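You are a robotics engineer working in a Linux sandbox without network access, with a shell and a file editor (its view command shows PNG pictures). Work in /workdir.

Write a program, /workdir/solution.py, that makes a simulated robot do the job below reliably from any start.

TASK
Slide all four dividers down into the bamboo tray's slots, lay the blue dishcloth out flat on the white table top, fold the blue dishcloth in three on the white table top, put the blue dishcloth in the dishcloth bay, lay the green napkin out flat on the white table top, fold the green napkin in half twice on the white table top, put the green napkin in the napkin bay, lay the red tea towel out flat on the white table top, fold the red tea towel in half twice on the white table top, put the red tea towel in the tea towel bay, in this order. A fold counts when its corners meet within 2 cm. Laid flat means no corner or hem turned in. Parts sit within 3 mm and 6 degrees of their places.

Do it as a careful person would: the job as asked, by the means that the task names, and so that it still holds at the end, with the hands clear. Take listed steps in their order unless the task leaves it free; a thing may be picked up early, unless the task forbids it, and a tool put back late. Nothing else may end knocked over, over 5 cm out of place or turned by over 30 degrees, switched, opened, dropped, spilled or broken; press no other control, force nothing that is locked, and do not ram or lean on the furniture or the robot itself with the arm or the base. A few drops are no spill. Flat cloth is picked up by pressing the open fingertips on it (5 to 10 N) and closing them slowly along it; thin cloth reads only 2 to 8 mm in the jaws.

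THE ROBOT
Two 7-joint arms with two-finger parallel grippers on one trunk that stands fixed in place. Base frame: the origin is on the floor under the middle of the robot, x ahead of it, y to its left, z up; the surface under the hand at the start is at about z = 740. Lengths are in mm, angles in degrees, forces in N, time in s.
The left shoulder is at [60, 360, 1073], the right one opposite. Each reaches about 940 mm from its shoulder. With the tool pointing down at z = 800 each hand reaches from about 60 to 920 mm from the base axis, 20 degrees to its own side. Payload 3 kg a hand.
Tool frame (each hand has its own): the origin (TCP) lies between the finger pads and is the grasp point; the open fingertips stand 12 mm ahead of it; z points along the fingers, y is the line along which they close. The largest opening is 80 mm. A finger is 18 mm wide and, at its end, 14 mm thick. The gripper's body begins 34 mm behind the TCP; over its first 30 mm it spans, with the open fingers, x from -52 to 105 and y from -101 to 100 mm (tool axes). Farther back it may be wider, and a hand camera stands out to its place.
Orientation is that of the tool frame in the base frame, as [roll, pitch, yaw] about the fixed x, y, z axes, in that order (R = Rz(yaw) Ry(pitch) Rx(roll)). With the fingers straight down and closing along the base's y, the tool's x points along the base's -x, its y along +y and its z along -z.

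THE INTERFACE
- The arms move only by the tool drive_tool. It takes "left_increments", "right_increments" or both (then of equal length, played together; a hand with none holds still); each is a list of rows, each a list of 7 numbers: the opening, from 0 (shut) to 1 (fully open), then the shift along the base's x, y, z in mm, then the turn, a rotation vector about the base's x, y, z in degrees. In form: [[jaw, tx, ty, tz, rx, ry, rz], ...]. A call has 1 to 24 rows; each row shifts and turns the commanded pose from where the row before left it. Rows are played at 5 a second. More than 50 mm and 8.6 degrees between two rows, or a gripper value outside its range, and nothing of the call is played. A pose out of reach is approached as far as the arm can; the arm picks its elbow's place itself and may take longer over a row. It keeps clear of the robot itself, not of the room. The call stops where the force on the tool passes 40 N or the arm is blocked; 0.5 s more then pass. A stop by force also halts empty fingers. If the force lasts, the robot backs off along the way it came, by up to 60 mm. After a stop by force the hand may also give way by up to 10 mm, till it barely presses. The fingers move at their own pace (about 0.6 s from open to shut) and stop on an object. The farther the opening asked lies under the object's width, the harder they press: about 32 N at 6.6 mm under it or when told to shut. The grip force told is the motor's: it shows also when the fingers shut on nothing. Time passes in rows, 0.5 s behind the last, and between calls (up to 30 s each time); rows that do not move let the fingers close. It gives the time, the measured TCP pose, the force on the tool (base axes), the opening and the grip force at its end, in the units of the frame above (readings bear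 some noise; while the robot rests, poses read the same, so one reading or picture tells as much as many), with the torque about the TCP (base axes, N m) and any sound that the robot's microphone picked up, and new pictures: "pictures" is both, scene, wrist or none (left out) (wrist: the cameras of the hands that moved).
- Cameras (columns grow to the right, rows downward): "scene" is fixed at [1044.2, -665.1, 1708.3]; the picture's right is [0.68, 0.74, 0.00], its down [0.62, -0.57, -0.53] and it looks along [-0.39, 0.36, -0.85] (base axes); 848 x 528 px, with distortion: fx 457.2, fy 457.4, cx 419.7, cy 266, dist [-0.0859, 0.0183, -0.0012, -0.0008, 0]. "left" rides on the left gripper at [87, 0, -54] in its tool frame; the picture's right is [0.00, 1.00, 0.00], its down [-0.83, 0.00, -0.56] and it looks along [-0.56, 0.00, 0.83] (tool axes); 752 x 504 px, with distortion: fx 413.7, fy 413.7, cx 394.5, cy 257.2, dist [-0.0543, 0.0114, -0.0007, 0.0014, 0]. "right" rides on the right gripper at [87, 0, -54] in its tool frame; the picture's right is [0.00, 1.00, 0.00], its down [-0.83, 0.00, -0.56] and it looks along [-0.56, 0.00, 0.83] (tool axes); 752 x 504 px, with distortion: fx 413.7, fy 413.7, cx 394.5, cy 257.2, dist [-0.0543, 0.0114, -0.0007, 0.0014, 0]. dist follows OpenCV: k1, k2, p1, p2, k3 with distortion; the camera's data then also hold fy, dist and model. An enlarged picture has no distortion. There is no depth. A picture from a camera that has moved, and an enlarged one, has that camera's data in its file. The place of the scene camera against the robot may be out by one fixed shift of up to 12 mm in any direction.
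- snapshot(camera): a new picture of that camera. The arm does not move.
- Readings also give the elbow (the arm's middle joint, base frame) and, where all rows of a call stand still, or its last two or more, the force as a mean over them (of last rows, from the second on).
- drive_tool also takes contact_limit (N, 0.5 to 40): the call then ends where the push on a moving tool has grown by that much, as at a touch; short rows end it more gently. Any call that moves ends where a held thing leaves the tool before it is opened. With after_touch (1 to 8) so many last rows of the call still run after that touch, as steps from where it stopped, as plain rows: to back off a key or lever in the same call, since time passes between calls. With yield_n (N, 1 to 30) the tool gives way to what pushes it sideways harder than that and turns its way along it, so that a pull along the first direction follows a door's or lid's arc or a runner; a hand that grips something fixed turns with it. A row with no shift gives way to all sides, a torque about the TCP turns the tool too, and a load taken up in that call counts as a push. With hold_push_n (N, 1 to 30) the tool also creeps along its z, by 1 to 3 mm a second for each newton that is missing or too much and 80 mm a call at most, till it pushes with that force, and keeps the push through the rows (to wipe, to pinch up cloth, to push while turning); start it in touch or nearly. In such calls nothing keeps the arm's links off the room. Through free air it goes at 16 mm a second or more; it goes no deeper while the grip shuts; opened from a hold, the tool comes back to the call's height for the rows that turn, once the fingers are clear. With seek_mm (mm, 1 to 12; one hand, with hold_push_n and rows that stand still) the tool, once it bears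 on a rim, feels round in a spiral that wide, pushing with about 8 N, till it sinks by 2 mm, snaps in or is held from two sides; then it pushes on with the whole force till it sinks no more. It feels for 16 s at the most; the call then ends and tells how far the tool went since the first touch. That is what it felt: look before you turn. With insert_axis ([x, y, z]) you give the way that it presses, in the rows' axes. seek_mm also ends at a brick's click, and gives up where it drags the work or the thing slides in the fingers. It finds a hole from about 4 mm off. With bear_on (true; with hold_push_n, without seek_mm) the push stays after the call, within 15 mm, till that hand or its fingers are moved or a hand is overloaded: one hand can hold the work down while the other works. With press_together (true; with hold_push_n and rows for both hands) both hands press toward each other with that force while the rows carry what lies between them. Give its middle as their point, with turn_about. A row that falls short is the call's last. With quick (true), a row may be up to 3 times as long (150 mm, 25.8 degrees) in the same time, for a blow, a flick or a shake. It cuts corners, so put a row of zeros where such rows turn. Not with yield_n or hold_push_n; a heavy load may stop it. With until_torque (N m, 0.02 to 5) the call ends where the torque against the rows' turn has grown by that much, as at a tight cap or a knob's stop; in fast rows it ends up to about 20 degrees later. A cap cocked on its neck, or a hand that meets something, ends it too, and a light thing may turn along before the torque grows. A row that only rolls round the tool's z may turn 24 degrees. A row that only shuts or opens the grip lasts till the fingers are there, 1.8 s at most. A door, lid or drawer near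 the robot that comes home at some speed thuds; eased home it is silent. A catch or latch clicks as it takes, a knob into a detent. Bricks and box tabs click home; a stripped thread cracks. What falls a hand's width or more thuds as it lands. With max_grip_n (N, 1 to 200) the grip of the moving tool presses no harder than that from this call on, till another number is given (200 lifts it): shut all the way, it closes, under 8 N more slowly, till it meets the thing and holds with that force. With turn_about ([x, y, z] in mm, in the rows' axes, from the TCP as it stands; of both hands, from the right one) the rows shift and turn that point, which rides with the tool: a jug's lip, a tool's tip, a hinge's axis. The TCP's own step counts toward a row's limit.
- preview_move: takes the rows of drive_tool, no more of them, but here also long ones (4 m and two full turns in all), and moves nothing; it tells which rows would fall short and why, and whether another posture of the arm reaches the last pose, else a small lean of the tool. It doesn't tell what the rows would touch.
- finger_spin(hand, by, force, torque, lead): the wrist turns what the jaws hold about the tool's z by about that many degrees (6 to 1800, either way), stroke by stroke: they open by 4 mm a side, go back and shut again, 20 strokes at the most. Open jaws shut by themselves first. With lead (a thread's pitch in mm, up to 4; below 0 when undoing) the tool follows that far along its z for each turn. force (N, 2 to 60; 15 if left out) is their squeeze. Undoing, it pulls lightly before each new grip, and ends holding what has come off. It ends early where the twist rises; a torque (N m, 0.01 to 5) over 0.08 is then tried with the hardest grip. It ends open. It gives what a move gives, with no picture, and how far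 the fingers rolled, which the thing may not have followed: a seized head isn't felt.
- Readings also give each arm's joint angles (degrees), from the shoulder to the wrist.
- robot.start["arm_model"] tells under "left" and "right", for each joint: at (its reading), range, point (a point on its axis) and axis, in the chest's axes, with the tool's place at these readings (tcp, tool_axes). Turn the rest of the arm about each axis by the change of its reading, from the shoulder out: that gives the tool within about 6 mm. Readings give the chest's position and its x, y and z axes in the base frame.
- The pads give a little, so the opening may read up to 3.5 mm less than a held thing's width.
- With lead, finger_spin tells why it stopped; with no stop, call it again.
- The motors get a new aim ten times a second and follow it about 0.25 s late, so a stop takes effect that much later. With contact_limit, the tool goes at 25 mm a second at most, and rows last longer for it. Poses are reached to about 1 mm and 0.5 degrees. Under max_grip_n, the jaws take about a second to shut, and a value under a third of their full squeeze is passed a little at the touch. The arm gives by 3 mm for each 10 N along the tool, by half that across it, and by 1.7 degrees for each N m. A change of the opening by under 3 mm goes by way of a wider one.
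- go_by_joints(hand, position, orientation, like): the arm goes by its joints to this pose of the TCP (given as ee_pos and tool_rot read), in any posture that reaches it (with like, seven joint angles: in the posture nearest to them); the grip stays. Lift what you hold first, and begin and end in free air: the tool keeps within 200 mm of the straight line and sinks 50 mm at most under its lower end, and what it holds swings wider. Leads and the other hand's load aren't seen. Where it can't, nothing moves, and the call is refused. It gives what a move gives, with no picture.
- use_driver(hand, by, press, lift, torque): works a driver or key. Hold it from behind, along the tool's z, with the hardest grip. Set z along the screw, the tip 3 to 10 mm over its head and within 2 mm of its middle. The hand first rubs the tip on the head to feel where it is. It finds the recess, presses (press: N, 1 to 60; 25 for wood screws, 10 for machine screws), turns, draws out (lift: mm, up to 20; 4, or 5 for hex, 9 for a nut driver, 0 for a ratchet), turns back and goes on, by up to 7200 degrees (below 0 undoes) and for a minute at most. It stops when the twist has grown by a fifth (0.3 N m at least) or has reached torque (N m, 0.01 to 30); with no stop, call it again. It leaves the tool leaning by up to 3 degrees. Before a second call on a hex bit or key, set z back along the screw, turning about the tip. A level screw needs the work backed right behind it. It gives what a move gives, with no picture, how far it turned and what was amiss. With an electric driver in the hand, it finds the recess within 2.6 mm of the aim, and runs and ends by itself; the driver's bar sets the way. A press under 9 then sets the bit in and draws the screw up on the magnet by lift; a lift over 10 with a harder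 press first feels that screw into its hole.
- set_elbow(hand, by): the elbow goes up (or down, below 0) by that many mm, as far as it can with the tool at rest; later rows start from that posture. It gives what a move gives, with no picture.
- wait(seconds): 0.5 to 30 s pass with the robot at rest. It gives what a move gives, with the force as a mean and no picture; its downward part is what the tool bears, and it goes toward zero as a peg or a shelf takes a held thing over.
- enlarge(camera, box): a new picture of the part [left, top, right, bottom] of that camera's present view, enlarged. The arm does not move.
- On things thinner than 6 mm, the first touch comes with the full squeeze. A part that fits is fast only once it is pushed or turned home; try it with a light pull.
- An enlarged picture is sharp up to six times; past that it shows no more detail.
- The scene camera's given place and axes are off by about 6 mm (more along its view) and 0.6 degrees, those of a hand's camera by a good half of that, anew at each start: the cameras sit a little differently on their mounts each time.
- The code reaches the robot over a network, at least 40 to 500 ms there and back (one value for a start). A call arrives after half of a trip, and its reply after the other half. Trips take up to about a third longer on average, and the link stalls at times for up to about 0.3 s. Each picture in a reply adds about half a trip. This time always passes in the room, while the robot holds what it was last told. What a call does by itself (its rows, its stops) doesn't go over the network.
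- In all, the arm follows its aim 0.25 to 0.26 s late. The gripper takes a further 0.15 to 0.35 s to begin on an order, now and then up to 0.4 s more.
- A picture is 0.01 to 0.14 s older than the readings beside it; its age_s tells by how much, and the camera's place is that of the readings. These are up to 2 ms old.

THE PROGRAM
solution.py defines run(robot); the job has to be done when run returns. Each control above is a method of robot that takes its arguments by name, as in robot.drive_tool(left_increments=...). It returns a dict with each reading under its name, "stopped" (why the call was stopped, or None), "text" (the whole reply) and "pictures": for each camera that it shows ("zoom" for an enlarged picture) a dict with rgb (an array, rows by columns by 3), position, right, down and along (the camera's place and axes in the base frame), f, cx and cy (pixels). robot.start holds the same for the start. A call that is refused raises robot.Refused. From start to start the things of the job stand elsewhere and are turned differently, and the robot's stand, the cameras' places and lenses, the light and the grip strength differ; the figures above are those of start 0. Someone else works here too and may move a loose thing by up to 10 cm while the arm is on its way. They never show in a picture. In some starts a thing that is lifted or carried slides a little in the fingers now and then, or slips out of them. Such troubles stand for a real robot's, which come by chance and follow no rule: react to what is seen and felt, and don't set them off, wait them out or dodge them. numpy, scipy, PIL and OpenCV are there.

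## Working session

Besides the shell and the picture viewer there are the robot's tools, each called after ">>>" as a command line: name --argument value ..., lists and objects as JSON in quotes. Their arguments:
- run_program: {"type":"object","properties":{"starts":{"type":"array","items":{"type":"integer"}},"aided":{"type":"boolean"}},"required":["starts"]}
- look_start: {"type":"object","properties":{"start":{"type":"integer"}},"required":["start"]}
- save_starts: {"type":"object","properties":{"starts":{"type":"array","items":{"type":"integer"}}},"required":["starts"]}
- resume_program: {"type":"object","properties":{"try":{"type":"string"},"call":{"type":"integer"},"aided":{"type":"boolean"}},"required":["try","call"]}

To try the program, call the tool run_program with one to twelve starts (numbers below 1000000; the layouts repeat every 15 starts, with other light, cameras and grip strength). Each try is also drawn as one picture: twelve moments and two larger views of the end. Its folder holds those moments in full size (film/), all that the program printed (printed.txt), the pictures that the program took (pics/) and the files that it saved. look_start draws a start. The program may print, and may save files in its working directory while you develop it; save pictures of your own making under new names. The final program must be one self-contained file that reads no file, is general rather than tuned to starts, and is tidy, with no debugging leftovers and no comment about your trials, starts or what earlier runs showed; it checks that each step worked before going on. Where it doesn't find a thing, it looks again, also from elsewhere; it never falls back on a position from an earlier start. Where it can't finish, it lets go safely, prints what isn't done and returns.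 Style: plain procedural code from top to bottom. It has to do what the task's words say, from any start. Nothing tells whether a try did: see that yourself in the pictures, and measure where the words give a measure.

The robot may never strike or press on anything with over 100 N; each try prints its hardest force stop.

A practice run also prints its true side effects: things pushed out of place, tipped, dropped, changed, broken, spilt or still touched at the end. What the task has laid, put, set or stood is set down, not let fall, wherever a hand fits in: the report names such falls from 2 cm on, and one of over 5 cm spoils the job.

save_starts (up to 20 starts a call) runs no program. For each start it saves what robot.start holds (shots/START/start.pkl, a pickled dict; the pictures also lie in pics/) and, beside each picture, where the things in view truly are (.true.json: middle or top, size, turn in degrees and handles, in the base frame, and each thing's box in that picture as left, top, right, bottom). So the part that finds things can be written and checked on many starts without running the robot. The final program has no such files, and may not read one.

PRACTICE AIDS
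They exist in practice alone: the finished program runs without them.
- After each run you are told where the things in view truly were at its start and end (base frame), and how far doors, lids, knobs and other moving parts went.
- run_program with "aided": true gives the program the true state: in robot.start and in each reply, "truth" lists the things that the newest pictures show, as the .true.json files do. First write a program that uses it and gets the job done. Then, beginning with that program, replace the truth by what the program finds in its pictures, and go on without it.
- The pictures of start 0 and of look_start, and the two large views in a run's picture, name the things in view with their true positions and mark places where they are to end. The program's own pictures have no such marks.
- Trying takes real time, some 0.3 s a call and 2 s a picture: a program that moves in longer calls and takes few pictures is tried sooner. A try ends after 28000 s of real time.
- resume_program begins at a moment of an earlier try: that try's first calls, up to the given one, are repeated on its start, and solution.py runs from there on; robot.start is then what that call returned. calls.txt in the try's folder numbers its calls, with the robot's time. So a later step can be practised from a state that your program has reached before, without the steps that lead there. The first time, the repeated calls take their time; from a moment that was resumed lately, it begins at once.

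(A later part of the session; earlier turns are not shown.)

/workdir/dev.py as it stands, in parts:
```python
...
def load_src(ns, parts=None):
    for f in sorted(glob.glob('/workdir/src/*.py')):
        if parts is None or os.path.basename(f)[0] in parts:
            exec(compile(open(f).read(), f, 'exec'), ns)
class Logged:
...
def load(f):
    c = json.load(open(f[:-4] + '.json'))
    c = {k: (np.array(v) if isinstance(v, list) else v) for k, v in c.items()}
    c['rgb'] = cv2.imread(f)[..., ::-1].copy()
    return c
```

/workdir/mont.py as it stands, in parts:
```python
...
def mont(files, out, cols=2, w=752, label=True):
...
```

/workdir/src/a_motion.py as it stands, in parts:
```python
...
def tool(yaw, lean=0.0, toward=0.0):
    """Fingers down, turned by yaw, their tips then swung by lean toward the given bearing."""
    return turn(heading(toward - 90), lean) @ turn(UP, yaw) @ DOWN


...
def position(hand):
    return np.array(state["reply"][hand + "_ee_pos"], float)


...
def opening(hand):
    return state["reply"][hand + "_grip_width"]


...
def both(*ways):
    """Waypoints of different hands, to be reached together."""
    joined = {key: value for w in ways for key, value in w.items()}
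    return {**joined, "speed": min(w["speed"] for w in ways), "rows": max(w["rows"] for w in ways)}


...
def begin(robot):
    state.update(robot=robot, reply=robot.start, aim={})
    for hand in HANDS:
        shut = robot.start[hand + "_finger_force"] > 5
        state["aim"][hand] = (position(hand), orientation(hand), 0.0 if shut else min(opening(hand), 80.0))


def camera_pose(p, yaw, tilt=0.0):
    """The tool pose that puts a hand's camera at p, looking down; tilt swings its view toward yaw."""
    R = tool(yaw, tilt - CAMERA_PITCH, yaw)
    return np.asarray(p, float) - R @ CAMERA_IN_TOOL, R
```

>>> run_program --starts '[0,1,4,5,9,11,13,14]' --aided true

```text
start 0: the program ran to its end; ended at 142 s after 62 calls; force stops 0; side effects: none; picture: runs/005_start0/film.png
truly, at the start (base frame, mm): tray divider middle [514.0, -163.0, 760.0], turned -85.0 degrees; tray divider middle [582.0, -229.0, 760.0], turned -83.0 degrees; tray divider middle [654.0, -225.0, 760.0], turned -91.0 degrees; tray divider middle [829.0, -235.0, 760.0], turned 128.0 degrees; blue dishcloth middle [560.0, 104.0, 755.0]; white table top top [820.0, -200.0, 740.0], turned -90.0 degrees; dishcloth bay top [575.0, -555.0, 745.0], turned -90.0 degrees; green napkin middle [815.0, 99.0, 756.0]; napkin bay top [725.0, -555.0, 745.0], turned -90.0 degrees; red tea towel middle [696.0, 326.0, 766.0]; tea towel bay top [902.0, -555.0, 745.0], turned -90.0 degrees
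truly, at the end (base frame, mm): tray divider middle [512.0, -548.0, 786.0], turned -90.0 degrees; tray divider middle [640.0, -547.0, 786.0], turned -90.0 degrees; tray divider middle [813.0, -550.0, 765.0], turned -90.0 degrees; tray divider middle [992.0, -550.0, 765.0], turned 90.0 degrees; blue dishcloth middle [560.0, 104.0, 755.0]; white table top top [820.0, -200.0, 740.0], turned -90.0 degrees; dishcloth bay top [576.0, -552.0, 745.0], turned -90.0 degrees; green napkin middle [815.0, 99.0, 756.0]; napkin bay top [726.0, -551.0, 745.0], turned -90.0 degrees; red tea towel middle [696.0, 326.0, 766.0]; tea towel bay top [902.0, -551.0, 745.0], turned -90.0 degrees; bamboo drawer tray middle [752.0, -551.0, 763.0], turned -90.0 degrees
tray [ 752. -555.  745.] 0.0 [([514.0, -163.0, 760.0], -85.0, 0), ([582.0, -229.0, 760.0], -83.0, 0), ([654.0, -225.0, 760.0], -91.0, 0), ([829.0, -235.0, 760.0], 128.0, 0)]
grip 0 11.7
err [0.03546487 1.35139109]
edge at first touch [-2.18409105 -2.45499665 41.50116259] z 815.1 813.4 812.0 810.2 793.7
[([511.0, -549.0, 786.0], -90.0, 8), ([582.0, -229.0, 760.0], -83.0, 0), ([654.0, -225.0, 760.0], -91.0, 0), ([829.0, -235.0, 760.0], 128.0, 0)]
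tray [ 751.99917235 -554.54128187  745.        ] -0.17521590490532912 [([510.0, -550.0, 786.0], -90.0, 8), ([582.0, -229.0, 760.0], -83.0, 0), ([654.0, -225.0, 760.0], -91.0, 0), ([829.0, -235.0, 760.0], 128.0, 0)]
grip 0 11.7
err [ 1.34594834 -0.56450564]
edge at first touch [-3.09428248 -2.046521   40.60116259] z 814.2 811.6 809.8 808.1 791.7
[([510.0, -550.0, 786.0], -90.0, 8), ([638.0, -549.0, 786.0], -90.0, 8), ([654.0, -225.0, 760.0], -91.0, 0), ([829.0, -235.0, 760.0], 128.0, 0)]
tray [ 751.99917235 -554.54128187  745.        ] -0.17521590490532912 [([510.0, -550.0, 786.0], -90.0, 8), ([638.0, -549.0, 786.0], -90.0, 8), ([654.0, -225.0, 760.0], -91.0, 0), ([829.0, -235.0, 760.0], 128.0, 0)]
grip 0 11.8
err [ 0.98310778 -0.27240259]
edge at first touch [-1.93062895 -1.90829514 41.10116259] z 814.7 811.4 808.0 804.0 772.1
[([511.0, -549.0, 786.0], -90.0, 8), ([639.0, -549.0, 786.0], -90.0, 8), ([813.0, -553.0, 765.0], -90.0, 0), ([829.0, -235.0, 760.0], 128.0, 0)]
tray [ 580. -553.  745.] 0.0 [([339.0, -549.0, 786.0], -90.0, 8), ([467.0, -548.0, 786.0], -90.0, 8), ([639.0, -552.0, 765.0], -90.0, 0), ([829.0, -235.0, 760.0], 128.0, 0)]
grip 0 12.0
err [-1.41732266  0.76053933]
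edge at first touch [-1.43129909 -1.66015284 39.70116259] z 813.3 810.9 808.9 804.7 772.6
[([339.0, -549.0, 786.0], -90.0, 8), ([466.0, -548.0, 786.0], -90.0, 8), ([638.0, -551.0, 765.0], -90.0, 0), ([819.0, -550.0, 765.0], 90.0, 0)]

start 1: the program ran to its end; ended at 138 s after 66 calls; force stops 0; side effects: none; picture: runs/005_start1/film.png
truly, at the start (base frame, mm): tray divider middle [525.0, -196.0, 760.0], turned 85.0 degrees; tray divider middle [595.0, -228.0, 760.0], turned -86.0 degrees; tray divider middle [659.0, -128.0, 760.0], turned -90.0 degrees; tray divider middle [874.0, -220.0, 760.0], turned 86.0 degrees; blue dishcloth middle [569.0, 85.0, 755.0]; white table top top [820.0, -200.0, 740.0], turned -90.0 degrees; dishcloth bay top [575.0, -555.0, 745.0], turned -90.0 degrees; green napkin middle [833.0, 88.0, 758.0]; napkin bay top [725.0, -555.0, 745.0], turned -90.0 degrees; red tea towel middle [669.0, 342.0, 758.0]; tea towel bay top [902.0, -555.0, 745.0], turned -90.0 degrees
truly, at the end (base frame, mm): tray divider middle [505.0, -550.0, 765.0], turned 90.0 degrees; tray divider middle [632.0, -549.0, 765.0], turned -90.0 degrees; tray divider middle [806.0, -548.0, 765.0], turned -90.0 degrees; tray divider middle [985.0, -548.0, 765.0], turned 90.0 degrees; blue dishcloth middle [569.0, 85.0, 755.0]; white table top top [820.0, -200.0, 740.0], turned -90.0 degrees; dishcloth bay top [569.0, -549.0, 745.0], turned -90.0 degrees; green napkin middle [833.0, 88.0, 758.0]; napkin bay top [719.0, -549.0, 745.0], turned -90.0 degrees; red tea towel middle [669.0, 342.0, 758.0]; tea towel bay top [895.0, -548.0, 745.0], turned -90.0 degrees; bamboo drawer tray middle [745.0, -549.0, 763.0], turned -90.0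 degrees
tray [ 752. -555.  745.] 0.0 [([525.0, -196.0, 760.0], 85.0, 0), ([595.0, -228.0, 760.0], -86.0, 0), ([659.0, -128.0, 760.0], -90.0, 0), ([874.0, -220.0, 760.0], 86.0, 0)]
grip 0 11.9
err [0.03546487 1.35139109]
edge at first touch [-2.48409105 -4.55499665 41.30116259] z 814.9 813.5 810.4 805.5 774.5
[([511.0, -552.0, 765.0], 90.0, 0), ([595.0, -228.0, 760.0], -86.0, 0), ([659.0, -128.0, 760.0], -90.0, 0), ([874.0, -220.0, 760.0], 86.0, 0)]
tray [ 751.99916727 -553.54294223  745.        ] -0.17575337363989946 [([511.0, -552.0, 765.0], 90.0, 0), ([595.0, -228.0, 760.0], -86.0, 0), ([659.0, -128.0, 760.0], -90.0, 0), ([874.0, -220.0, 760.0], 86.0, 0)]
grip 0 11.7
err [ 1.34594834 -0.56450564]
edge at first touch [-2.29428071 -3.84593895 42.00116259] z 815.6 813.6 811.6 807.8 774.0
[([512.0, -552.0, 765.0], 90.0, 0), ([639.0, -552.0, 765.0], -90.0, 0), ([659.0, -128.0, 760.0], -90.0, 0), ([874.0, -220.0, 760.0], 86.0, 0)]
tray [ 751.99668948 -553.08254856  745.        ] -0.3504285326541268 [([512.0, -551.0, 765.0], 90.0, 0), ([639.0, -552.0, 765.0], -90.0, 0), ([659.0, -128.0, 760.0], -90.0, 0), ([874.0, -220.0, 760.0], 86.0, 0)]
grip 0 12.0
err [ 0.98310778 -0.27240259]
edge at first touch [-2.62733026 -3.38951555 40.50116259] z 814.1 810.4 807.7 802.8 772.7
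[([512.0, -550.0, 765.0], 90.0, 0), ([639.0, -550.0, 765.0], -90.0, 0), ([812.0, -551.0, 766.0], -90.0, 0), ([874.0, -220.0, 760.0], 86.0, 0)]
tray [ 578.99916727 -550.54294223  745.        ] -0.17575337363989946 [([339.0, -549.0, 765.0], 90.0, 0), ([466.0, -549.0, 765.0], -90.0, 0), ([638.0, -550.0, 765.0], -90.0, 0), ([874.0, -220.0, 760.0], 86.0, 0)]
grip 16 12.1
err [-1.41732266  0.76053933]
edge at first touch [-2.12934287 -2.48546981 40.60116259] z 814.2 810.1 808.0 803.2 772.6
[([338.0, -550.0, 765.0], 90.0, 0), ([465.0, -549.0, 765.0], -90.0, 0), ([637.0, -548.0, 765.0], -90.0, 0), ([818.0, -549.0, 765.0], 90.0, 0)]

start 4: the program ran to its end; ended at 153 s after 66 calls; force stops 1, the hardest at 40 N; side effects: none; picture: runs/005_start4/film.png
truly, at the start (base frame, mm): tray divider middle [543.0, -125.0, 760.0], turned 101.0 degrees; tray divider middle [653.0, -8.0, 760.0], turned -85.0 degrees; tray divider middle [880.0, -132.0, 760.0], turned 75.0 degrees; tray divider middle [764.0, -117.0, 760.0], turned -99.0 degrees; blue dishcloth middle [558.0, 220.0, 754.0]; white table top top [820.0, -100.0, 740.0], turned -90.0 degrees; dishcloth bay top [575.0, -455.0, 745.0], turned -90.0 degrees; green napkin middle [827.0, 188.0, 755.0]; napkin bay top [725.0, -455.0, 745.0], turned -90.0 degrees; red tea towel middle [676.0, 466.0, 760.0]; tea towel bay top [902.0, -455.0, 745.0], turned -90.0 degrees; bamboo drawer tray middle [752.0, -455.0, 763.0], turned -90.0 degrees
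truly, at the end (base frame, mm): tray divider middle [512.0, -448.0, 786.0], turned 90.0 degrees; tray divider middle [640.0, -452.0, 765.0], turned -91.0 degrees; tray divider middle [858.0, -127.0, 746.0], turned 75.0 degrees; tray divider middle [813.0, -454.0, 765.0], turned -90.0 degrees; blue dishcloth middle [558.0, 220.0, 754.0]; white table top top [820.0, -100.0, 740.0], turned -90.0 degrees; dishcloth bay top [577.0, -452.0, 745.0], turned -90.0 degrees; green napkin middle [827.0, 188.0, 755.0]; napkin bay top [727.0, -454.0, 745.0], turned -90.0 degrees; red tea towel middle [676.0, 466.0, 760.0]; tea towel bay top [903.0, -455.0, 745.0], turned -90.0 degrees; bamboo drawer tray middle [753.0, -454.0, 763.0], turned -90.0 degrees
tray [ 752. -455.  745.] 0.0 [([543.0, -125.0, 760.0], 101.0, 0), ([653.0, -8.0, 760.0], -85.0, 0), ([880.0, -132.0, 760.0], 75.0, 0), ([764.0, -117.0, 760.0], -99.0, 0)]
grip 0 11.8
err [0.03546487 1.35139109]
edge at first touch [-3.88409105 -3.45499665 41.90116259] z 815.5 811.9 812.0 811.4 792.6
[([510.0, -450.0, 786.0], 90.0, 8), ([653.0, -8.0, 760.0], -85.0, 0), ([880.0, -132.0, 760.0], 75.0, 0), ([764.0, -117.0, 760.0], -99.0, 0)]
tray [ 751.99916727 -454.54294223  745.        ] -0.17575337363989946 [([510.0, -450.0, 786.0], 90.0, 8), ([653.0, -8.0, 760.0], -85.0, 0), ([880.0, -132.0, 760.0], 75.0, 0), ([764.0, -117.0, 760.0], -99.0, 0)]
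grip 0 11.7
err [ 1.34594834 -0.56450564]
edge at first touch [-2.99428071 -2.64593895 41.40116259] z 815.0 811.1 809.0 804.0 772.9
[([510.0, -448.0, 786.0], 90.0, 8), ([638.0, -452.0, 766.0], -90.0, 0), ([880.0, -132.0, 760.0], 75.0, 0), ([764.0, -117.0, 760.0], -99.0, 0)]
tray [ 751.99666914 -453.08586914  745.        ] -0.35150343987335203 [([510.0, -448.0, 786.0], 90.0, 8), ([639.0, -452.0, 765.0], -90.0, 0), ([880.0, -132.0, 760.0], 75.0, 0), ([764.0, -117.0, 760.0], -99.0, 0)]
grip 0 11.8
err [ 0.98310778 -0.27240259]
edge at first touch [-1.82730324 -3.58510596 40.00116259] z 813.6 812.1 808.6 803.7 772.7
[([510.0, -448.0, 786.0], 90.0, 8), ([639.0, -452.0, 765.0], -90.0, 0), ([880.0, -132.0, 760.0], 75.0, 0), ([812.0, -453.0, 765.0], -90.0, 0)]
tray [ 579.99668948 -453.08254856  745.        ] -0.3504285326541268 [([338.0, -448.0, 786.0], 90.0, 8), ([467.0, -452.0, 765.0], -90.0, 0), ([880.0, -132.0, 760.0], 75.0, 0), ([639.0, -453.0, 765.0], -90.0, 0)]
grip 32 57.7
err [-1.41732266  0.76053933]
edge at first touch [-1.22352452 -3.2186186  39.70116259] z 813.3 806.1 800.4 793.5 770.9
[([338.0, -448.0, 786.0], 90.0, 8), ([467.0, -452.0, 765.0], -90.0, 0), ([858.0, -127.0, 746.0], 75.0, 90), ([639.0, -453.0, 765.0], -90.0, 0)]

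start 5: the program ran to its end; ended at 158 s after 66 calls; force stops 0; side effects: wl tray was pushed out of place; picture: runs/005_start5/film.png
truly, at the start (base frame, mm): tray divider middle [511.0, -106.0, 760.0], turned -91.0 degrees; tray divider middle [818.0, -99.0, 760.0], turned 80.0 degrees; tray divider middle [674.0, -126.0, 760.0], turned -80.0 degrees; tray divider middle [758.0, -97.0, 760.0], turned -88.0 degrees; blue dishcloth middle [561.0, 207.0, 754.0]; white table top top [820.0, -100.0, 740.0], turned -90.0 degrees; dishcloth bay top [575.0, -455.0, 745.0], turned -90.0 degrees; green napkin middle [839.0, 221.0, 756.0]; napkin bay top [725.0, -455.0, 745.0], turned -90.0 degrees; red tea towel middle [704.0, 440.0, 760.0]; tea towel bay top [902.0, -455.0, 745.0], turned -90.0 degrees; bamboo drawer tray middle [752.0, -455.0, 763.0], turned -90.0 degrees
truly, at the end (base frame, mm): tray divider middle [409.0, -382.0, 786.0], turned -105.0 degrees; tray divider middle [872.0, -512.0, 765.0], turned 75.0 degrees; tray divider middle [532.0, -419.0, 765.0], turned -105.0 degrees; tray divider middle [658.0, -450.0, 765.0], turned -89.0 degrees; blue dishcloth middle [561.0, 207.0, 754.0]; white table top top [820.0, -100.0, 740.0], turned -90.0 degrees; dishcloth bay top [471.0, -402.0, 745.0], turned -105.0 degrees; green napkin middle [839.0, 221.0, 756.0]; napkin bay top [616.0, -442.0, 745.0], turned -105.0 degrees; red tea towel middle [704.0, 440.0, 760.0]; tea towel bay top [786.0, -489.0, 745.0], turned -105.0 degrees; bamboo drawer tray middle [641.0, -449.0, 763.0], turned -105.0 degrees
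tray [ 752. -455.  745.] 0.0 [([511.0, -106.0, 760.0], -91.0, 0), ([818.0, -99.0, 760.0], 80.0, 0), ([674.0, -126.0, 760.0], -80.0, 0), ([758.0, -97.0, 760.0], -88.0, 0)]
grip 0 11.6
err [0.03546487 1.35139109]
edge at first touch [-1.58409105 -3.05499665 41.40116259] z 815.0 811.6 810.6 809.4 792.0
[([511.0, -451.0, 786.0], -90.0, 8), ([818.0, -99.0, 760.0], 80.0, 0), ([674.0, -126.0, 760.0], -80.0, 0), ([758.0, -97.0, 760.0], -88.0, 0)]
tray [ 751.99917235 -454.54128187  745.        ] -0.17521590490532912 [([511.0, -451.0, 786.0], -90.0, 8), ([818.0, -99.0, 760.0], 80.0, 0), ([674.0, -126.0, 760.0], -80.0, 0), ([758.0, -97.0, 760.0], -88.0, 0)]
grip 0 11.7
err [ 1.34594834 -0.56450564]
edge at first touch [-2.69428248 -4.246521   41.30116259] z 814.9 811.3 807.6 801.5 772.2
[([512.0, -451.0, 786.0], -90.0, 8), ([818.0, -99.0, 760.0], 80.0, 0), ([640.0, -455.0, 766.0], -90.0, 0), ([758.0, -97.0, 760.0], -88.0, 0)]
tray [ 752.99917235 -454.54128187  745.        ] -0.17521590490532912 [([512.0, -451.0, 786.0], -90.0, 8), ([818.0, -99.0, 760.0], 80.0, 0), ([640.0, -454.0, 765.0], -90.0, 0), ([758.0, -97.0, 760.0], -88.0, 0)]
grip 0 11.6
err [ 0.98310778 -0.27240259]
edge at first touch [-2.53062895 -2.60829514 41.80116259] z 815.4 811.6 811.4 809.7 792.0
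[([512.0, -450.0, 786.0], -90.0, 8), ([818.0, -99.0, 760.0], 80.0, 0), ([640.0, -453.0, 765.0], -90.0, 0), ([813.0, -450.0, 786.0], -90.0, 8)]
tray [ 619.57376376 -447.26088359  745.        ] -15.486459758859908 [([388.0, -380.0, 786.0], -105.0, 8), ([818.0, -99.0, 760.0], 80.0, 0), ([510.0, -417.0, 765.0], -105.0, 0), ([636.0, -448.0, 765.0], -89.0, 0)]
grip 8 12.0
err [-1.41732266  0.76053933]
edge at first touch [-2.44411333 -1.9042627  43.70116259] z 817.3 812.5 809.3 804.5 776.1
[([385.0, -379.0, 786.0], -105.0, 8), ([848.0, -508.0, 768.0], 75.0, 0), ([508.0, -416.0, 765.0], -105.0, 0), ([634.0, -447.0, 765.0], -89.0, 0)]

start 9: the program ran to its end; ended at 139 s after 66 calls; force stops 0; side effects: none; picture: runs/005_start9/film.png
truly, at the start (base frame, mm): tray divider middle [658.0, -6.0, 760.0], turned 97.0 degrees; tray divider middle [600.0, -85.0, 760.0], turned -89.0 degrees; tray divider middle [865.0, -127.0, 760.0], turned 106.0 degrees; tray divider middle [730.0, -85.0, 760.0], turned -93.0 degrees; blue dishcloth middle [555.0, 194.0, 754.0]; white table top top [820.0, -100.0, 740.0], turned -90.0 degrees; dishcloth bay top [575.0, -455.0, 745.0], turned -90.0 degrees; green napkin middle [791.0, 194.0, 757.0]; napkin bay top [725.0, -455.0, 745.0], turned -90.0 degrees; red tea towel middle [705.0, 430.0, 760.0]; tea towel bay top [902.0, -455.0, 745.0], turned -90.0 degrees; bamboo drawer tray middle [752.0, -455.0, 763.0], turned -90.0 degrees
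truly, at the end (base frame, mm): tray divider middle [635.0, -449.0, 765.0], turned 91.0 degrees; tray divider middle [508.0, -448.0, 786.0], turned -89.0 degrees; tray divider middle [988.0, -445.0, 765.0], turned 91.0 degrees; tray divider middle [809.0, -448.0, 765.0], turned -89.0 degrees; blue dishcloth middle [555.0, 194.0, 754.0]; white table top top [820.0, -100.0, 740.0], turned -90.0 degrees; dishcloth bay top [572.0, -451.0, 745.0], turned -89.0 degrees; green napkin middle [791.0, 194.0, 757.0]; napkin bay top [722.0, -449.0, 745.0], turned -89.0 degrees; red tea towel middle [705.0, 430.0, 760.0]; tea towel bay top [898.0, -446.0, 745.0], turned -89.0 degrees; bamboo drawer tray middle [748.0, -448.0, 763.0], turned -89.0 degrees
tray [ 752. -455.  745.] 0.0 [([658.0, -6.0, 760.0], 97.0, 0), ([600.0, -85.0, 760.0], -89.0, 0), ([865.0, -127.0, 760.0], 106.0, 0), ([730.0, -85.0, 760.0], -93.0, 0)]
grip 0 11.9
err [0.03546487 1.35139109]
edge at first touch [-1.98409105 -4.15499665 40.50116259] z 814.1 811.0 809.9 809.1 791.6
[([658.0, -6.0, 760.0], 97.0, 0), ([511.0, -450.0, 786.0], -90.0, 8), ([865.0, -127.0, 760.0], 106.0, 0), ([730.0, -85.0, 760.0], -93.0, 0)]
tray [ 752. -455.  745.] 0.0 [([658.0, -6.0, 760.0], 97.0, 0), ([511.0, -450.0, 786.0], -90.0, 8), ([865.0, -127.0, 760.0], 106.0, 0), ([730.0, -85.0, 760.0], -93.0, 0)]
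grip 0 11.9
err [ 1.34594834 -0.56450564]
edge at first touch [-1.49457024 -1.53627125 41.10116259] z 814.7 811.8 810.0 806.9 772.1
[([640.0, -450.0, 765.0], 90.0, 0), ([512.0, -446.0, 786.0], -90.0, 8), ([865.0, -127.0, 760.0], 106.0, 0), ([730.0, -85.0, 760.0], -93.0, 0)]
tray [ 752.99668948 -451.08254856  745.        ] -0.3504285326541268 [([640.0, -450.0, 765.0], 90.0, 0), ([512.0, -446.0, 786.0], -90.0, 8), ([865.0, -127.0, 760.0], 106.0, 0), ([730.0, -85.0, 760.0], -93.0, 0)]
grip 0 11.4
err [ 0.98310778 -0.27240259]
edge at first touch [-2.32733026 -3.88951555 39.50116259] z 813.1 811.0 807.0 800.0 772.6
[([640.0, -450.0, 765.0], 90.0, 0), ([512.0, -446.0, 786.0], -90.0, 8), ([865.0, -127.0, 760.0], 106.0, 0), ([813.0, -452.0, 765.0], -90.0, 0)]
tray [ 579.99916727 -450.45705777  745.        ] 0.17575337363989946 [([467.0, -450.0, 765.0], 90.0, 0), ([339.0, -447.0, 786.0], -90.0, 8), ([865.0, -127.0, 760.0], 106.0, 0), ([639.0, -451.0, 765.0], -90.0, 0)]
grip 20 11.7
err [-1.41732266  0.76053933]
edge at first touch [-2.82934524 -3.23483587 41.10116259] z 814.7 810.9 808.2 802.8 773.0
[([466.0, -449.0, 765.0], 91.0, 0), ([338.0, -448.0, 786.0], -89.0, 8), ([819.0, -446.0, 766.0], 91.0, 0), ([638.0, -449.0, 765.0], -89.0, 0)]

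start 11: the program ran to its end; ended at 126 s after 62 calls; force stops 2, the hardest at 40 N; side effects: none; picture: runs/005_start11/film.png
truly, at the start (base frame, mm): tray divider middle [757.0, -124.0, 760.0], turned -69.0 degrees; tray divider middle [559.0, -124.0, 760.0], turned 106.0 degrees; tray divider middle [675.0, -110.0, 760.0], turned -90.0 degrees; tray divider middle [643.0, -96.0, 760.0], turned -91.0 degrees; blue dishcloth middle [570.0, 202.0, 756.0]; white table top top [820.0, -100.0, 740.0], turned -90.0 degrees; dishcloth bay top [575.0, -455.0, 745.0], turned -90.0 degrees; green napkin middle [791.0, 194.0, 757.0]; napkin bay top [725.0, -455.0, 745.0], turned -90.0 degrees; red tea towel middle [743.0, 432.0, 761.0]; tea towel bay top [902.0, -455.0, 745.0], turned -90.0 degrees; bamboo drawer tray middle [752.0, -455.0, 763.0], turned -90.0 degrees
truly, at the end (base frame, mm): tray divider middle [757.0, -124.0, 760.0], turned -69.0 degrees; tray divider middle [512.0, -452.0, 765.0], turned 90.0 degrees; tray divider middle [675.0, -111.0, 760.0], turned -90.0 degrees; tray divider middle [886.0, -334.0, 785.0], turned -90.0 degrees; blue dishcloth middle [570.0, 202.0, 756.0]; white table top top [820.0, -100.0, 740.0], turned -90.0 degrees; dishcloth bay top [575.0, -452.0, 745.0], turned -90.0 degrees; green napkin middle [791.0, 194.0, 757.0]; napkin bay top [725.0, -453.0, 745.0], turned -90.0 degrees; red tea towel middle [743.0, 432.0, 761.0]; tea towel bay top [901.0, -454.0, 745.0], turned -90.0 degrees; bamboo drawer tray middle [751.0, -453.0, 763.0], turned -90.0 degrees
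tray [ 752. -455.  745.] 0.0 [([757.0, -124.0, 760.0], -69.0, 0), ([559.0, -124.0, 760.0], 106.0, 0), ([675.0, -110.0, 760.0], -90.0, 0), ([643.0, -96.0, 760.0], -91.0, 0)]
grip 0 11.9
err [0.03546487 1.35139109]
edge at first touch [-3.18409105 -3.15499665 41.80116259] z 815.4 810.7 807.9 802.8 772.2
[([757.0, -124.0, 760.0], -69.0, 0), ([512.0, -452.0, 766.0], 90.0, 0), ([675.0, -110.0, 760.0], -90.0, 0), ([643.0, -96.0, 760.0], -91.0, 0)]
tray [ 751.99666914 -453.08586914  745.        ] -0.35150343987335203 [([757.0, -124.0, 760.0], -69.0, 0), ([512.0, -452.0, 765.0], 90.0, 0), ([675.0, -110.0, 760.0], -90.0, 0), ([643.0, -96.0, 760.0], -91.0, 0)]
grip 0 25.9
err [ 1.34594834 -0.56450564]
edge at first touch [-2.49340735 -3.35561201 41.60116259] z 815.2 809.6 804.1 797.5 771.2
[([757.0, -124.0, 760.0], -69.0, 0), ([512.0, -452.0, 765.0], 90.0, 0), ([675.0, -110.0, 761.0], -90.0, 0), ([643.0, -96.0, 760.0], -91.0, 0)]
tray [ 751.99666914 -453.08586914  745.        ] -0.35150343987335203 [([757.0, -124.0, 760.0], -69.0, 0), ([512.0, -452.0, 765.0], 90.0, 0), ([675.0, -110.0, 761.0], -90.0, 0), ([643.0, -96.0, 760.0], -91.0, 0)]
grip 0 25.7
err [ 0.98310778 -0.27240259]
edge at first touch [-1.92730324 -5.78510596 43.40116259] z 817.0 810.5 805.2 797.5 771.4
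[([757.0, -124.0, 760.0], -69.0, 0), ([512.0, -452.0, 765.0], 90.0, 0), ([675.0, -111.0, 761.0], -90.0, 0), ([643.0, -96.0, 760.0], -91.0, 0)]
tray [ 751.99666914 -453.08586914  745.        ] -0.35150343987335203 [([757.0, -124.0, 760.0], -69.0, 0), ([512.0, -452.0, 765.0], 90.0, 0), ([675.0, -111.0, 761.0], -90.0, 0), ([643.0, -96.0, 760.0], -91.0, 0)]
grip 0 12.0
err [-1.41732266  0.76053933]
edge at first touch [-123.32347676  125.38917723   54.90116259] z 828.5 821.8 817.2 817.2 817.1
[([757.0, -124.0, 760.0], -69.0, 0), ([512.0, -452.0, 765.0], 90.0, 0), ([675.0, -111.0, 760.0], -90.0, 0), ([866.0, -325.0, 807.0], -90.0, 0)]

start 13: the program ran to its end; ended at 129 s after 62 calls; force stops 0; side effects: none; picture: runs/005_start13/film.png
truly, at the start (base frame, mm): tray divider middle [510.0, -120.0, 760.0], turned -90.0 degrees; tray divider middle [598.0, -109.0, 760.0], turned 68.0 degrees; tray divider middle [475.0, -126.0, 760.0], turned -92.0 degrees; tray divider middle [700.0, -131.0, 760.0], turned -91.0 degrees; blue dishcloth middle [585.0, 197.0, 755.0]; white table top top [820.0, -100.0, 740.0], turned -90.0 degrees; dishcloth bay top [575.0, -455.0, 745.0], turned -90.0 degrees; green napkin middle [835.0, 185.0, 758.0]; napkin bay top [725.0, -455.0, 745.0], turned -90.0 degrees; red tea towel middle [695.0, 436.0, 759.0]; tea towel bay top [902.0, -455.0, 745.0], turned -90.0 degrees; bamboo drawer tray middle [752.0, -455.0, 763.0], turned -90.0 degrees
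truly, at the end (base frame, mm): tray divider middle [521.0, -121.0, 746.0], turned -94.0 degrees; tray divider middle [617.0, -116.0, 746.0], turned 69.0 degrees; tray divider middle [510.0, -450.0, 786.0], turned -90.0 degrees; tray divider middle [700.0, -131.0, 760.0], turned -91.0 degrees; blue dishcloth middle [585.0, 197.0, 755.0]; white table top top [820.0, -100.0, 740.0], turned -90.0 degrees; dishcloth bay top [575.0, -454.0, 745.0], turned -90.0 degrees; green napkin middle [835.0, 185.0, 758.0]; napkin bay top [725.0, -454.0, 745.0], turned -90.0 degrees; red tea towel middle [695.0, 436.0, 759.0]; tea towel bay top [902.0, -455.0, 745.0], turned -90.0 degrees; bamboo drawer tray middle [752.0, -454.0, 763.0], turned -90.0 degrees
tray [ 752. -455.  745.] 0.0 [([510.0, -120.0, 760.0], -90.0, 0), ([598.0, -109.0, 760.0], 68.0, 0), ([475.0, -126.0, 760.0], -92.0, 0), ([700.0, -131.0, 760.0], -91.0, 0)]
grip 0 11.6
err [0.03546487 1.35139109]
edge at first touch [-2.28409105 -3.35499665 42.30116259] z 815.9 813.5 812.8 811.8 794.8
[([521.0, -121.0, 746.0], -94.0, 90), ([617.0, -116.0, 746.0], 69.0, 90), ([510.0, -450.0, 786.0], -90.0, 8), ([700.0, -131.0, 760.0], -91.0, 0)]
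tray [ 751.99917235 -454.54128187  745.        ] -0.17521590490532912 [([521.0, -121.0, 746.0], -94.0, 90), ([617.0, -116.0, 746.0], 69.0, 90), ([510.0, -450.0, 786.0], -90.0, 8), ([700.0, -131.0, 760.0], -91.0, 0)]
grip 0 0.0
err [ 1.34594834 -0.56450564]
edge at first touch [-3.29428248 -3.546521   40.50116259] z 814.1 809.0 803.3 796.6 770.4
[([521.0, -121.0, 746.0], -94.0, 90), ([617.0, -116.0, 746.0], 69.0, 90), ([510.0, -450.0, 786.0], -90.0, 8), ([700.0, -131.0, 760.0], -91.0, 0)]
tray [ 751.99917235 -454.54128187  745.        ] -0.17521590490532912 [([521.0, -121.0, 746.0], -94.0, 90), ([617.0, -116.0, 746.0], 69.0, 90), ([510.0, -450.0, 786.0], -90.0, 8), ([700.0, -131.0, 760.0], -91.0, 0)]
grip 0 0.2
err [ 0.98310778 -0.27240259]
edge at first touch [-2.33062895 -2.10829514 38.60116259] z 812.2 806.0 800.2 793.5 770.0
[([521.0, -121.0, 746.0], -94.0, 90), ([617.0, -116.0, 746.0], 69.0, 90), ([510.0, -450.0, 786.0], -90.0, 8), ([700.0, -131.0, 760.0], -91.0, 0)]
tray [ 751.99917235 -454.54128187  745.        ] -0.17521590490532912 [([521.0, -121.0, 746.0], -94.0, 90), ([617.0, -116.0, 746.0], 69.0, 90), ([510.0, -450.0, 786.0], -90.0, 8), ([700.0, -131.0, 760.0], -91.0, 0)]
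grip 0 0.0
err [-1.41732266  0.76053933]
edge at first touch [-123.22935481   86.51063211   54.10116259] z 827.7 820.9 814.8 807.7 788.8
[([521.0, -121.0, 746.0], -94.0, 90), ([617.0, -116.0, 746.0], 69.0, 90), ([510.0, -450.0, 786.0], -90.0, 8), ([700.0, -131.0, 760.0], -91.0, 0)]

start 14: the program ran to its end; ended at 148 s after 66 calls; force stops 1, the hardest at 40 N; side effects: none; picture: runs/005_start14/film.png
truly, at the start (base frame, mm): tray divider middle [502.0, -123.0, 760.0], turned -88.0 degrees; tray divider middle [639.0, -80.0, 760.0], turned -67.0 degrees; tray divider middle [867.0, -73.0, 760.0], turned -89.0 degrees; tray divider middle [770.0, -101.0, 760.0], turned -83.0 degrees; blue dishcloth middle [570.0, 202.0, 756.0]; white table top top [820.0, -100.0, 740.0], turned -90.0 degrees; dishcloth bay top [575.0, -455.0, 745.0], turned -90.0 degrees; green napkin middle [816.0, 187.0, 756.0]; napkin bay top [725.0, -455.0, 745.0], turned -90.0 degrees; red tea towel middle [675.0, 426.0, 759.0]; tea towel bay top [902.0, -455.0, 745.0], turned -90.0 degrees; bamboo drawer tray middle [752.0, -455.0, 763.0], turned -90.0 degrees
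truly, at the end (base frame, mm): tray divider middle [511.0, -448.0, 786.0], turned -91.0 degrees; tray divider middle [639.0, -447.0, 786.0], turned -91.0 degrees; tray divider middle [848.0, -73.0, 746.0], turned -89.0 degrees; tray divider middle [811.0, -450.0, 765.0], turned -90.0 degrees; blue dishcloth middle [570.0, 202.0, 756.0]; white table top top [820.0, -100.0, 740.0], turned -90.0 degrees; dishcloth bay top [574.0, -449.0, 745.0], turned -90.0 degrees; green napkin middle [816.0, 187.0, 756.0]; napkin bay top [724.0, -450.0, 745.0], turned -90.0 degrees; red tea towel middle [675.0, 426.0, 759.0]; tea towel bay top [900.0, -451.0, 745.0], turned -90.0 degrees; bamboo drawer tray middle [750.0, -450.0, 763.0], turned -90.0 degrees
tray [ 752. -455.  745.] 0.0 [([502.0, -123.0, 760.0], -88.0, 0), ([639.0, -80.0, 760.0], -67.0, 0), ([867.0, -73.0, 760.0], -89.0, 0), ([770.0, -101.0, 760.0], -83.0, 0)]
grip 0 11.8
err [0.03546487 1.35139109]
edge at first touch [-0.38409105 -4.05499665 44.60116259] z 818.2 813.2 811.0 810.0 794.5
[([513.0, -452.0, 788.0], -91.0, 7), ([639.0, -80.0, 760.0], -67.0, 0), ([867.0, -73.0, 760.0], -89.0, 0), ([770.0, -101.0, 760.0], -83.0, 0)]
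tray [ 751.99917235 -453.54128187  745.        ] -0.17521590490532912 [([513.0, -452.0, 789.0], -91.0, 6), ([639.0, -80.0, 760.0], -67.0, 0), ([867.0, -73.0, 760.0], -89.0, 0), ([770.0, -101.0, 760.0], -83.0, 0)]
grip 0 11.5
err [ 1.34594834 -0.56450564]
edge at first touch [-0.89428248 -2.346521   42.20116259] z 815.8 811.8 810.7 810.3 791.5
[([513.0, -451.0, 788.0], -90.0, 7), ([640.0, -450.0, 786.0], -91.0, 8), ([867.0, -73.0, 760.0], -89.0, 0), ([770.0, -101.0, 760.0], -83.0, 0)]
tray [ 751.99668948 -453.08254856  745.        ] -0.3504285326541268 [([513.0, -451.0, 788.0], -90.0, 7), ([640.0, -450.0, 786.0], -91.0, 8), ([867.0, -73.0, 760.0], -89.0, 0), ([770.0, -101.0, 760.0], -83.0, 0)]
grip 0 11.6
err [ 0.98310778 -0.27240259]
edge at first touch [-2.22733026 -1.98951555 40.60116259] z 814.2 811.9 809.1 806.2 773.1
[([513.0, -450.0, 786.0], -90.0, 8), ([640.0, -449.0, 786.0], -91.0, 8), ([867.0, -73.0, 760.0], -89.0, 0), ([812.0, -451.0, 765.0], -90.0, 0)]
tray [ 578.99668948 -449.08254856  745.        ] -0.3504285326541268 [([340.0, -446.0, 786.0], -91.0, 8), ([467.0, -446.0, 786.0], -91.0, 8), ([867.0, -73.0, 760.0], -89.0, 0), ([638.0, -449.0, 765.0], -91.0, 0)]
grip 32 57.8
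err [-1.41732266  0.76053933]
edge at first touch [ 0.37647548 -1.3186186  42.50116259] z 816.1 810.5 804.4 796.5 772.3
[([340.0, -446.0, 786.0], -91.0, 8), ([467.0, -446.0, 786.0], -91.0, 8), ([848.0, -73.0, 746.0], -89.0, 90), ([638.0, -449.0, 765.0], -91.0, 0)]
```

```bash
cd /workdir; ls runs; for r in runs/005_*; do tail -1 $r/calls.log | cut -c1-40; done
```

```text
002_start0
003_start0
003_start5
004_start0
004_start5
005_start0
005_start1
005_start11
005_start13
005_start14
005_start4
005_start5
005_start9
62 real 403 sim 141.6 drive_tool rows 4 
66 real 343 sim 137.9 drive_tool rows 4 
62 real 293 sim 126.2 drive_tool rows 4 
62 real 338 sim 128.6 drive_tool rows 4 
66 real 330 sim 147.5 drive_tool rows 4 
66 real 399 sim 152.9 drive_tool rows 4 
66 real 412 sim 157.3 drive_tool rows 4 
66 real 340 sim 138.6 drive_tool rows 4 
```

```bash
cd /workdir; cat > src/b_camera.py <<'EOF'


# ---------------------------------------------------------------- cameras

def project(cam, points):
    """Pixel coordinates of points of the base frame."""
    d = np.asarray(points, float) - cam["position"]
    depth = np.maximum(d @ cam["along"], 1.0)
    x, y = np.clip(d @ cam["right"] / depth, -1.4, 1.4), np.clip(d @ cam["down"] / depth, -1.4, 1.4)
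    if cam.get("dist") is not None:
        k1, k2, p1, p2, k3 = cam["dist"]
        r2 = x * x + y * y
        gain = 1 + r2 * (k1 + r2 * (k2 + r2 * k3))
        x, y = (x * gain + 2 * p1 * x * y + p2 * (r2 + 2 * x * x),
                y * gain + p1 * (r2 + 2 * y * y) + 2 * p2 * x * y)
    return np.stack([cam["f"] * x + cam["cx"], cam.get("fy", cam["f"]) * y + cam["cy"]], -1)


def sample(image, pixels, outside=0):
    """Values of a picture at an array of pixel coordinates."""
    pixels = np.asarray(pixels, np.float32)
    grid = pixels.reshape(-1, pixels.shape[-2], 2)
    values = cv2.remap(image, grid, None, cv2.INTER_LINEAR, borderValue=(outside,) * 3)
    return values.reshape(pixels.shape[:-1] + image.shape[2:])


def plane_grid(box, z, step=1.0):
    """Points of a level plane; rows run along x and columns along y."""
    xs, ys = np.meshgrid(np.arange(box[0], box[1], step), np.arange(box[2], box[3], step), indexing="ij")
    return np.stack([xs, ys, np.full_like(xs, z, dtype=float)], -1)
EOF
cat >> dev.py <<'EOF'
def top(ns, cam, box, z=742, step=1.0, grid=True):
    im = ns['sample'](cam['rgb'], ns['project'](cam, ns['plane_grid'](box, z, step)))[..., ::-1].copy()
    if grid:
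        for x in range(int(np.ceil(box[0] / 50) * 50), int(box[1]), 50):
            r = int((x - box[0]) / step); cv2.putText(im, str(x), (0, r + 4), 0, 0.35, (0, 0, 255), 1)
            for y in range(int(np.ceil(box[2] / 50) * 50), int(box[3]), 50):
                c = int((y - box[2]) / step); cv2.drawMarker(im, (c, r), (0, 0, 0), cv2.MARKER_CROSS, 3)
        for y in range(int(np.ceil(box[2] / 50) * 50), int(box[3]), 50):
            cv2.putText(im, str(y), (int((y - box[2]) / step) - 10, 10), 0, 0.35, (0, 0, 255), 1)
    return im
EOF
python3 - <<'EOF'
import dev, cv2, numpy as np, mont
ns={}; dev.load_src(ns)
ims=[]
for s in (1,4,5,9,13,14):
    c=dev.load(f'runs/005_start{s}/pics/001_left.png'); ims.append(dev.top(ns,c,(420,940,-60,620),750))
mont.mont(ims,'tmp/m.png',3,560)
# finger profile
c=dev.load('runs/004_start0/pics/018_right.png')
print(c['position'])
o=np.array([511.3,-555.8,817.8]); 
ys,zs=np.meshgrid(np.arange(-45,45,.15),np.arange(-16,45,.15))
P=np.stack([o[0]+ys,np.full_like(ys,o[1]-9),o[2]+zs],-1)
im=ns['sample'](c['rgb'],ns['project'](c,P))[::-1,:,::-1].copy()
for y in range(-40,45,10): cv2.line(im,(int((y+45)/.15),0),(int((y+45)/.15),400),(0,255,255),1)
for z in range(-10,45,10): cv2.line(im,(0,int((45-z)/.15)),(600,int((45-z)/.15)),(0,255,255),1); cv2.putText(im,str(z),(0,int((45-z)/.15)),0,.4,(0,0,255))
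cv2.imwrite('tmp/f.png',im)
EOF
```

```text
[ 511.1 -643.3  871.5]
```

View /workdir/tmp/m.png

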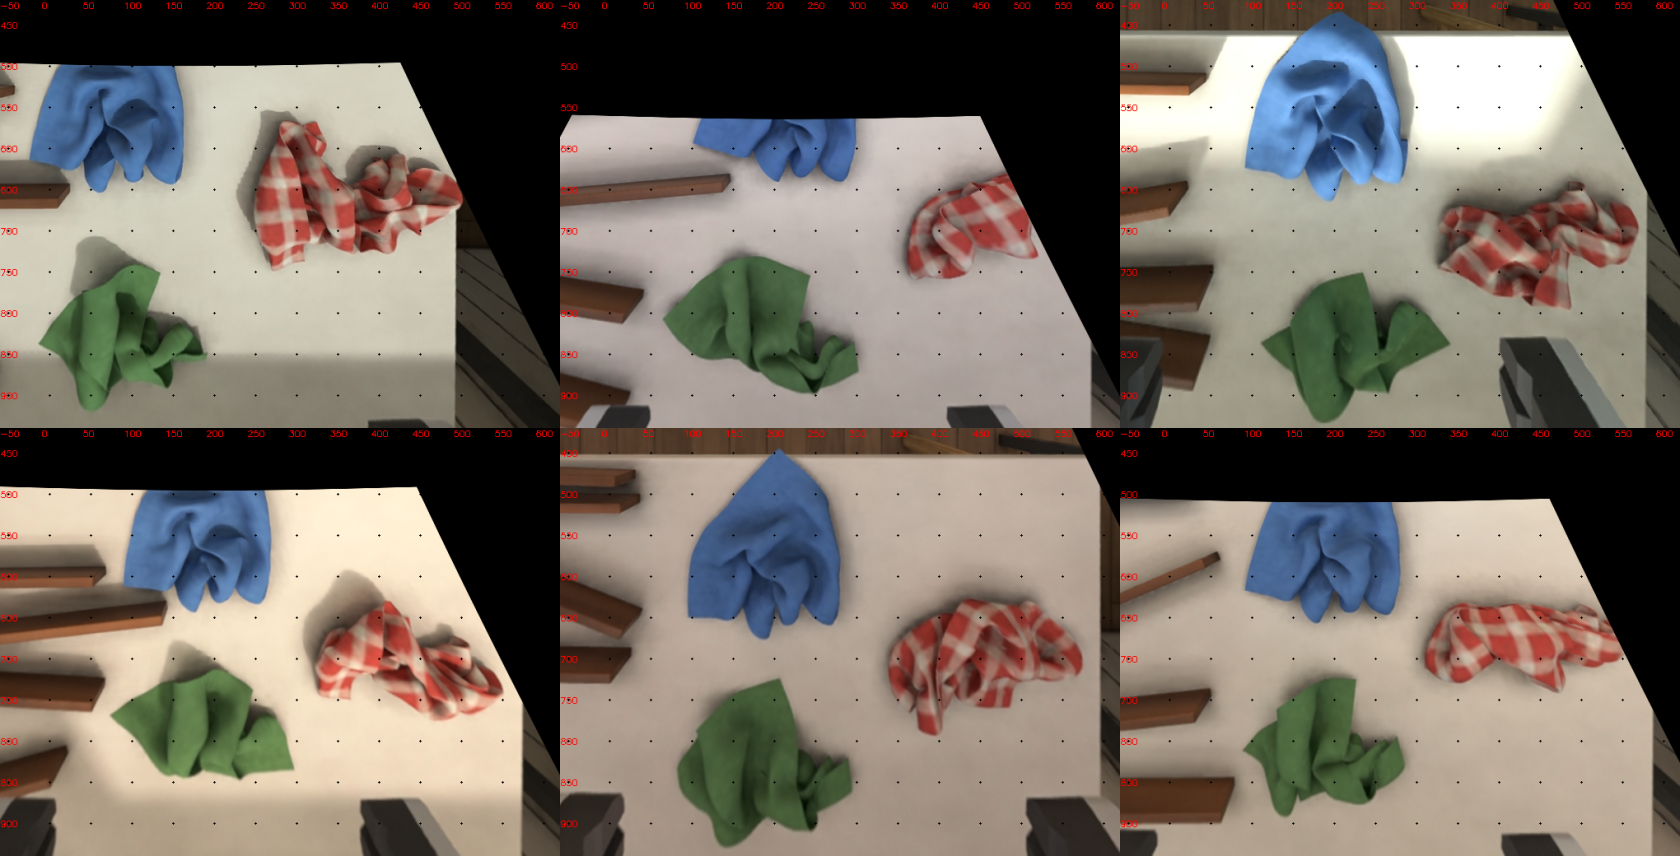

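View /workdir/tmp/f.png

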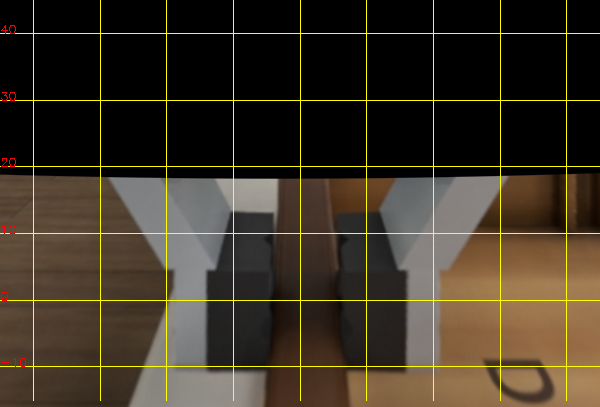

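```bash
cd /workdir; cat > exp.py <<'EOF'
def shot(camera, name):
    r = state['robot'].snapshot(camera=camera); c = r['pictures'][camera]
    return c
def zoom_at(camera, cam, P, half):
    u, v = project(cam, P); H, W = cam['rgb'].shape[:2]
    u = np.clip(u, half*1.5, W-half*1.5); v = np.clip(v, half, H-half)
    return state['robot'].enlarge(camera=camera, box=[int(u-half*1.5), int(v-half), int(u+half*1.5), int(v+half)])['pictures']['zoom']
def pinch(targets, w=30, push=7, pictures=None, close_rows=6):
    hs = list(targets)
    go(both(*[way(h, at(p, 800), R, w, speed=400) for h, (p, R) in targets.items()]))
    go(both(*[way(h, at(p, 762)) for h, (p, R) in targets.items()]))
    go(both(*[way(h, rows=5) for h in hs]), hold_push_n=push, pictures=pictures)
    go(both(*[way(h, jaw=0, rows=close_rows) for h in hs]), both(*[way(h, rows=2) for h in hs]), hold_push_n=push, pictures=pictures)
    print('pinch', [(h, position(h), opening(h)) for h in hs])
PARK = {'left': ([450, 450, 1000], tool(-90)), 'right': ([450, -450, 1000], tool(90))}
def park(h): return way(h, *PARK[h], speed=400)
EOF
cat > solution.py <<'EOF'
import sys
sys.path.insert(0, '/workdir')
import dev
dev.load_src(globals(), 'ab'); exec(open('/workdir/exp.py').read())
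def run(robot):
    robot = dev.Logged(robot); begin(robot)
    go(park('left'))
    pinch({'right': ([617, -21], tool(35))}, pictures='wrist')
    go(way('right', [617, -60, 900]), way('right', [640, -60, 1100], tool(90)), pictures='both')
    go(way('left', *camera_pose([640, 380, 1000], -90, 80), speed=400), pictures='wrist')
    go(park('left'))
    go(way('right', [640, 60, 1060]), way('right', [640, -200, 790]), way('right', [640, -280, 765], speed=100), pictures='both')
    go(way('right', jaw=40), way('right', rows=2), way('right', [640, -300, 850]))
    go(way('right', *camera_pose([640, -150, 1150], 90), 80, speed=400), pictures='both')
EOF
```

```text
(no output)
```

>>> resume_program --try "runs/005_start1" --call 66 --aided true

```text
start 1: the program ran to its end; ended at 170 s after 11 calls; force stops 1, the hardest at 40 N; side effects: wl tray was pushed out of place; picture: runs/006_start1/film.png
truly, at the start (base frame, mm): tray divider middle [525.0, -196.0, 760.0], turned 85.0 degrees; tray divider middle [595.0, -228.0, 760.0], turned -86.0 degrees; tray divider middle [659.0, -128.0, 760.0], turned -90.0 degrees; tray divider middle [874.0, -220.0, 760.0], turned 86.0 degrees; blue dishcloth middle [569.0, 85.0, 755.0]; white table top top [820.0, -200.0, 740.0], turned -90.0 degrees; dishcloth bay top [575.0, -555.0, 745.0], turned -90.0 degrees; green napkin middle [833.0, 88.0, 758.0]; napkin bay top [725.0, -555.0, 745.0], turned -90.0 degrees; red tea towel middle [669.0, 342.0, 758.0]; tea towel bay top [902.0, -555.0, 745.0], turned -90.0 degrees
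truly, at the end (base frame, mm): tray divider middle [667.0, -551.0, 765.0], turned 90.0 degrees; tray divider middle [795.0, -550.0, 765.0], turned -90.0 degrees; tray divider middle [678.0, -128.0, 746.0], turned -89.0 degrees; tray divider middle [874.0, -220.0, 760.0], turned 86.0 degrees; blue dishcloth middle [632.0, -97.0, 751.0]; white table top top [820.0, -200.0, 740.0], turned -90.0 degrees; dishcloth bay top [731.0, -551.0, 745.0], turned -90.0 degrees; green napkin middle [833.0, 88.0, 758.0]; napkin bay top [881.0, -550.0, 745.0], turned -90.0 degrees; red tea towel middle [669.0, 342.0, 758.0]; tea towel bay top [1057.0, -549.0, 745.0], turned -90.0 degrees
pinch [('right', array([616.3, -18.9, 755.5]), 3.6)]
```

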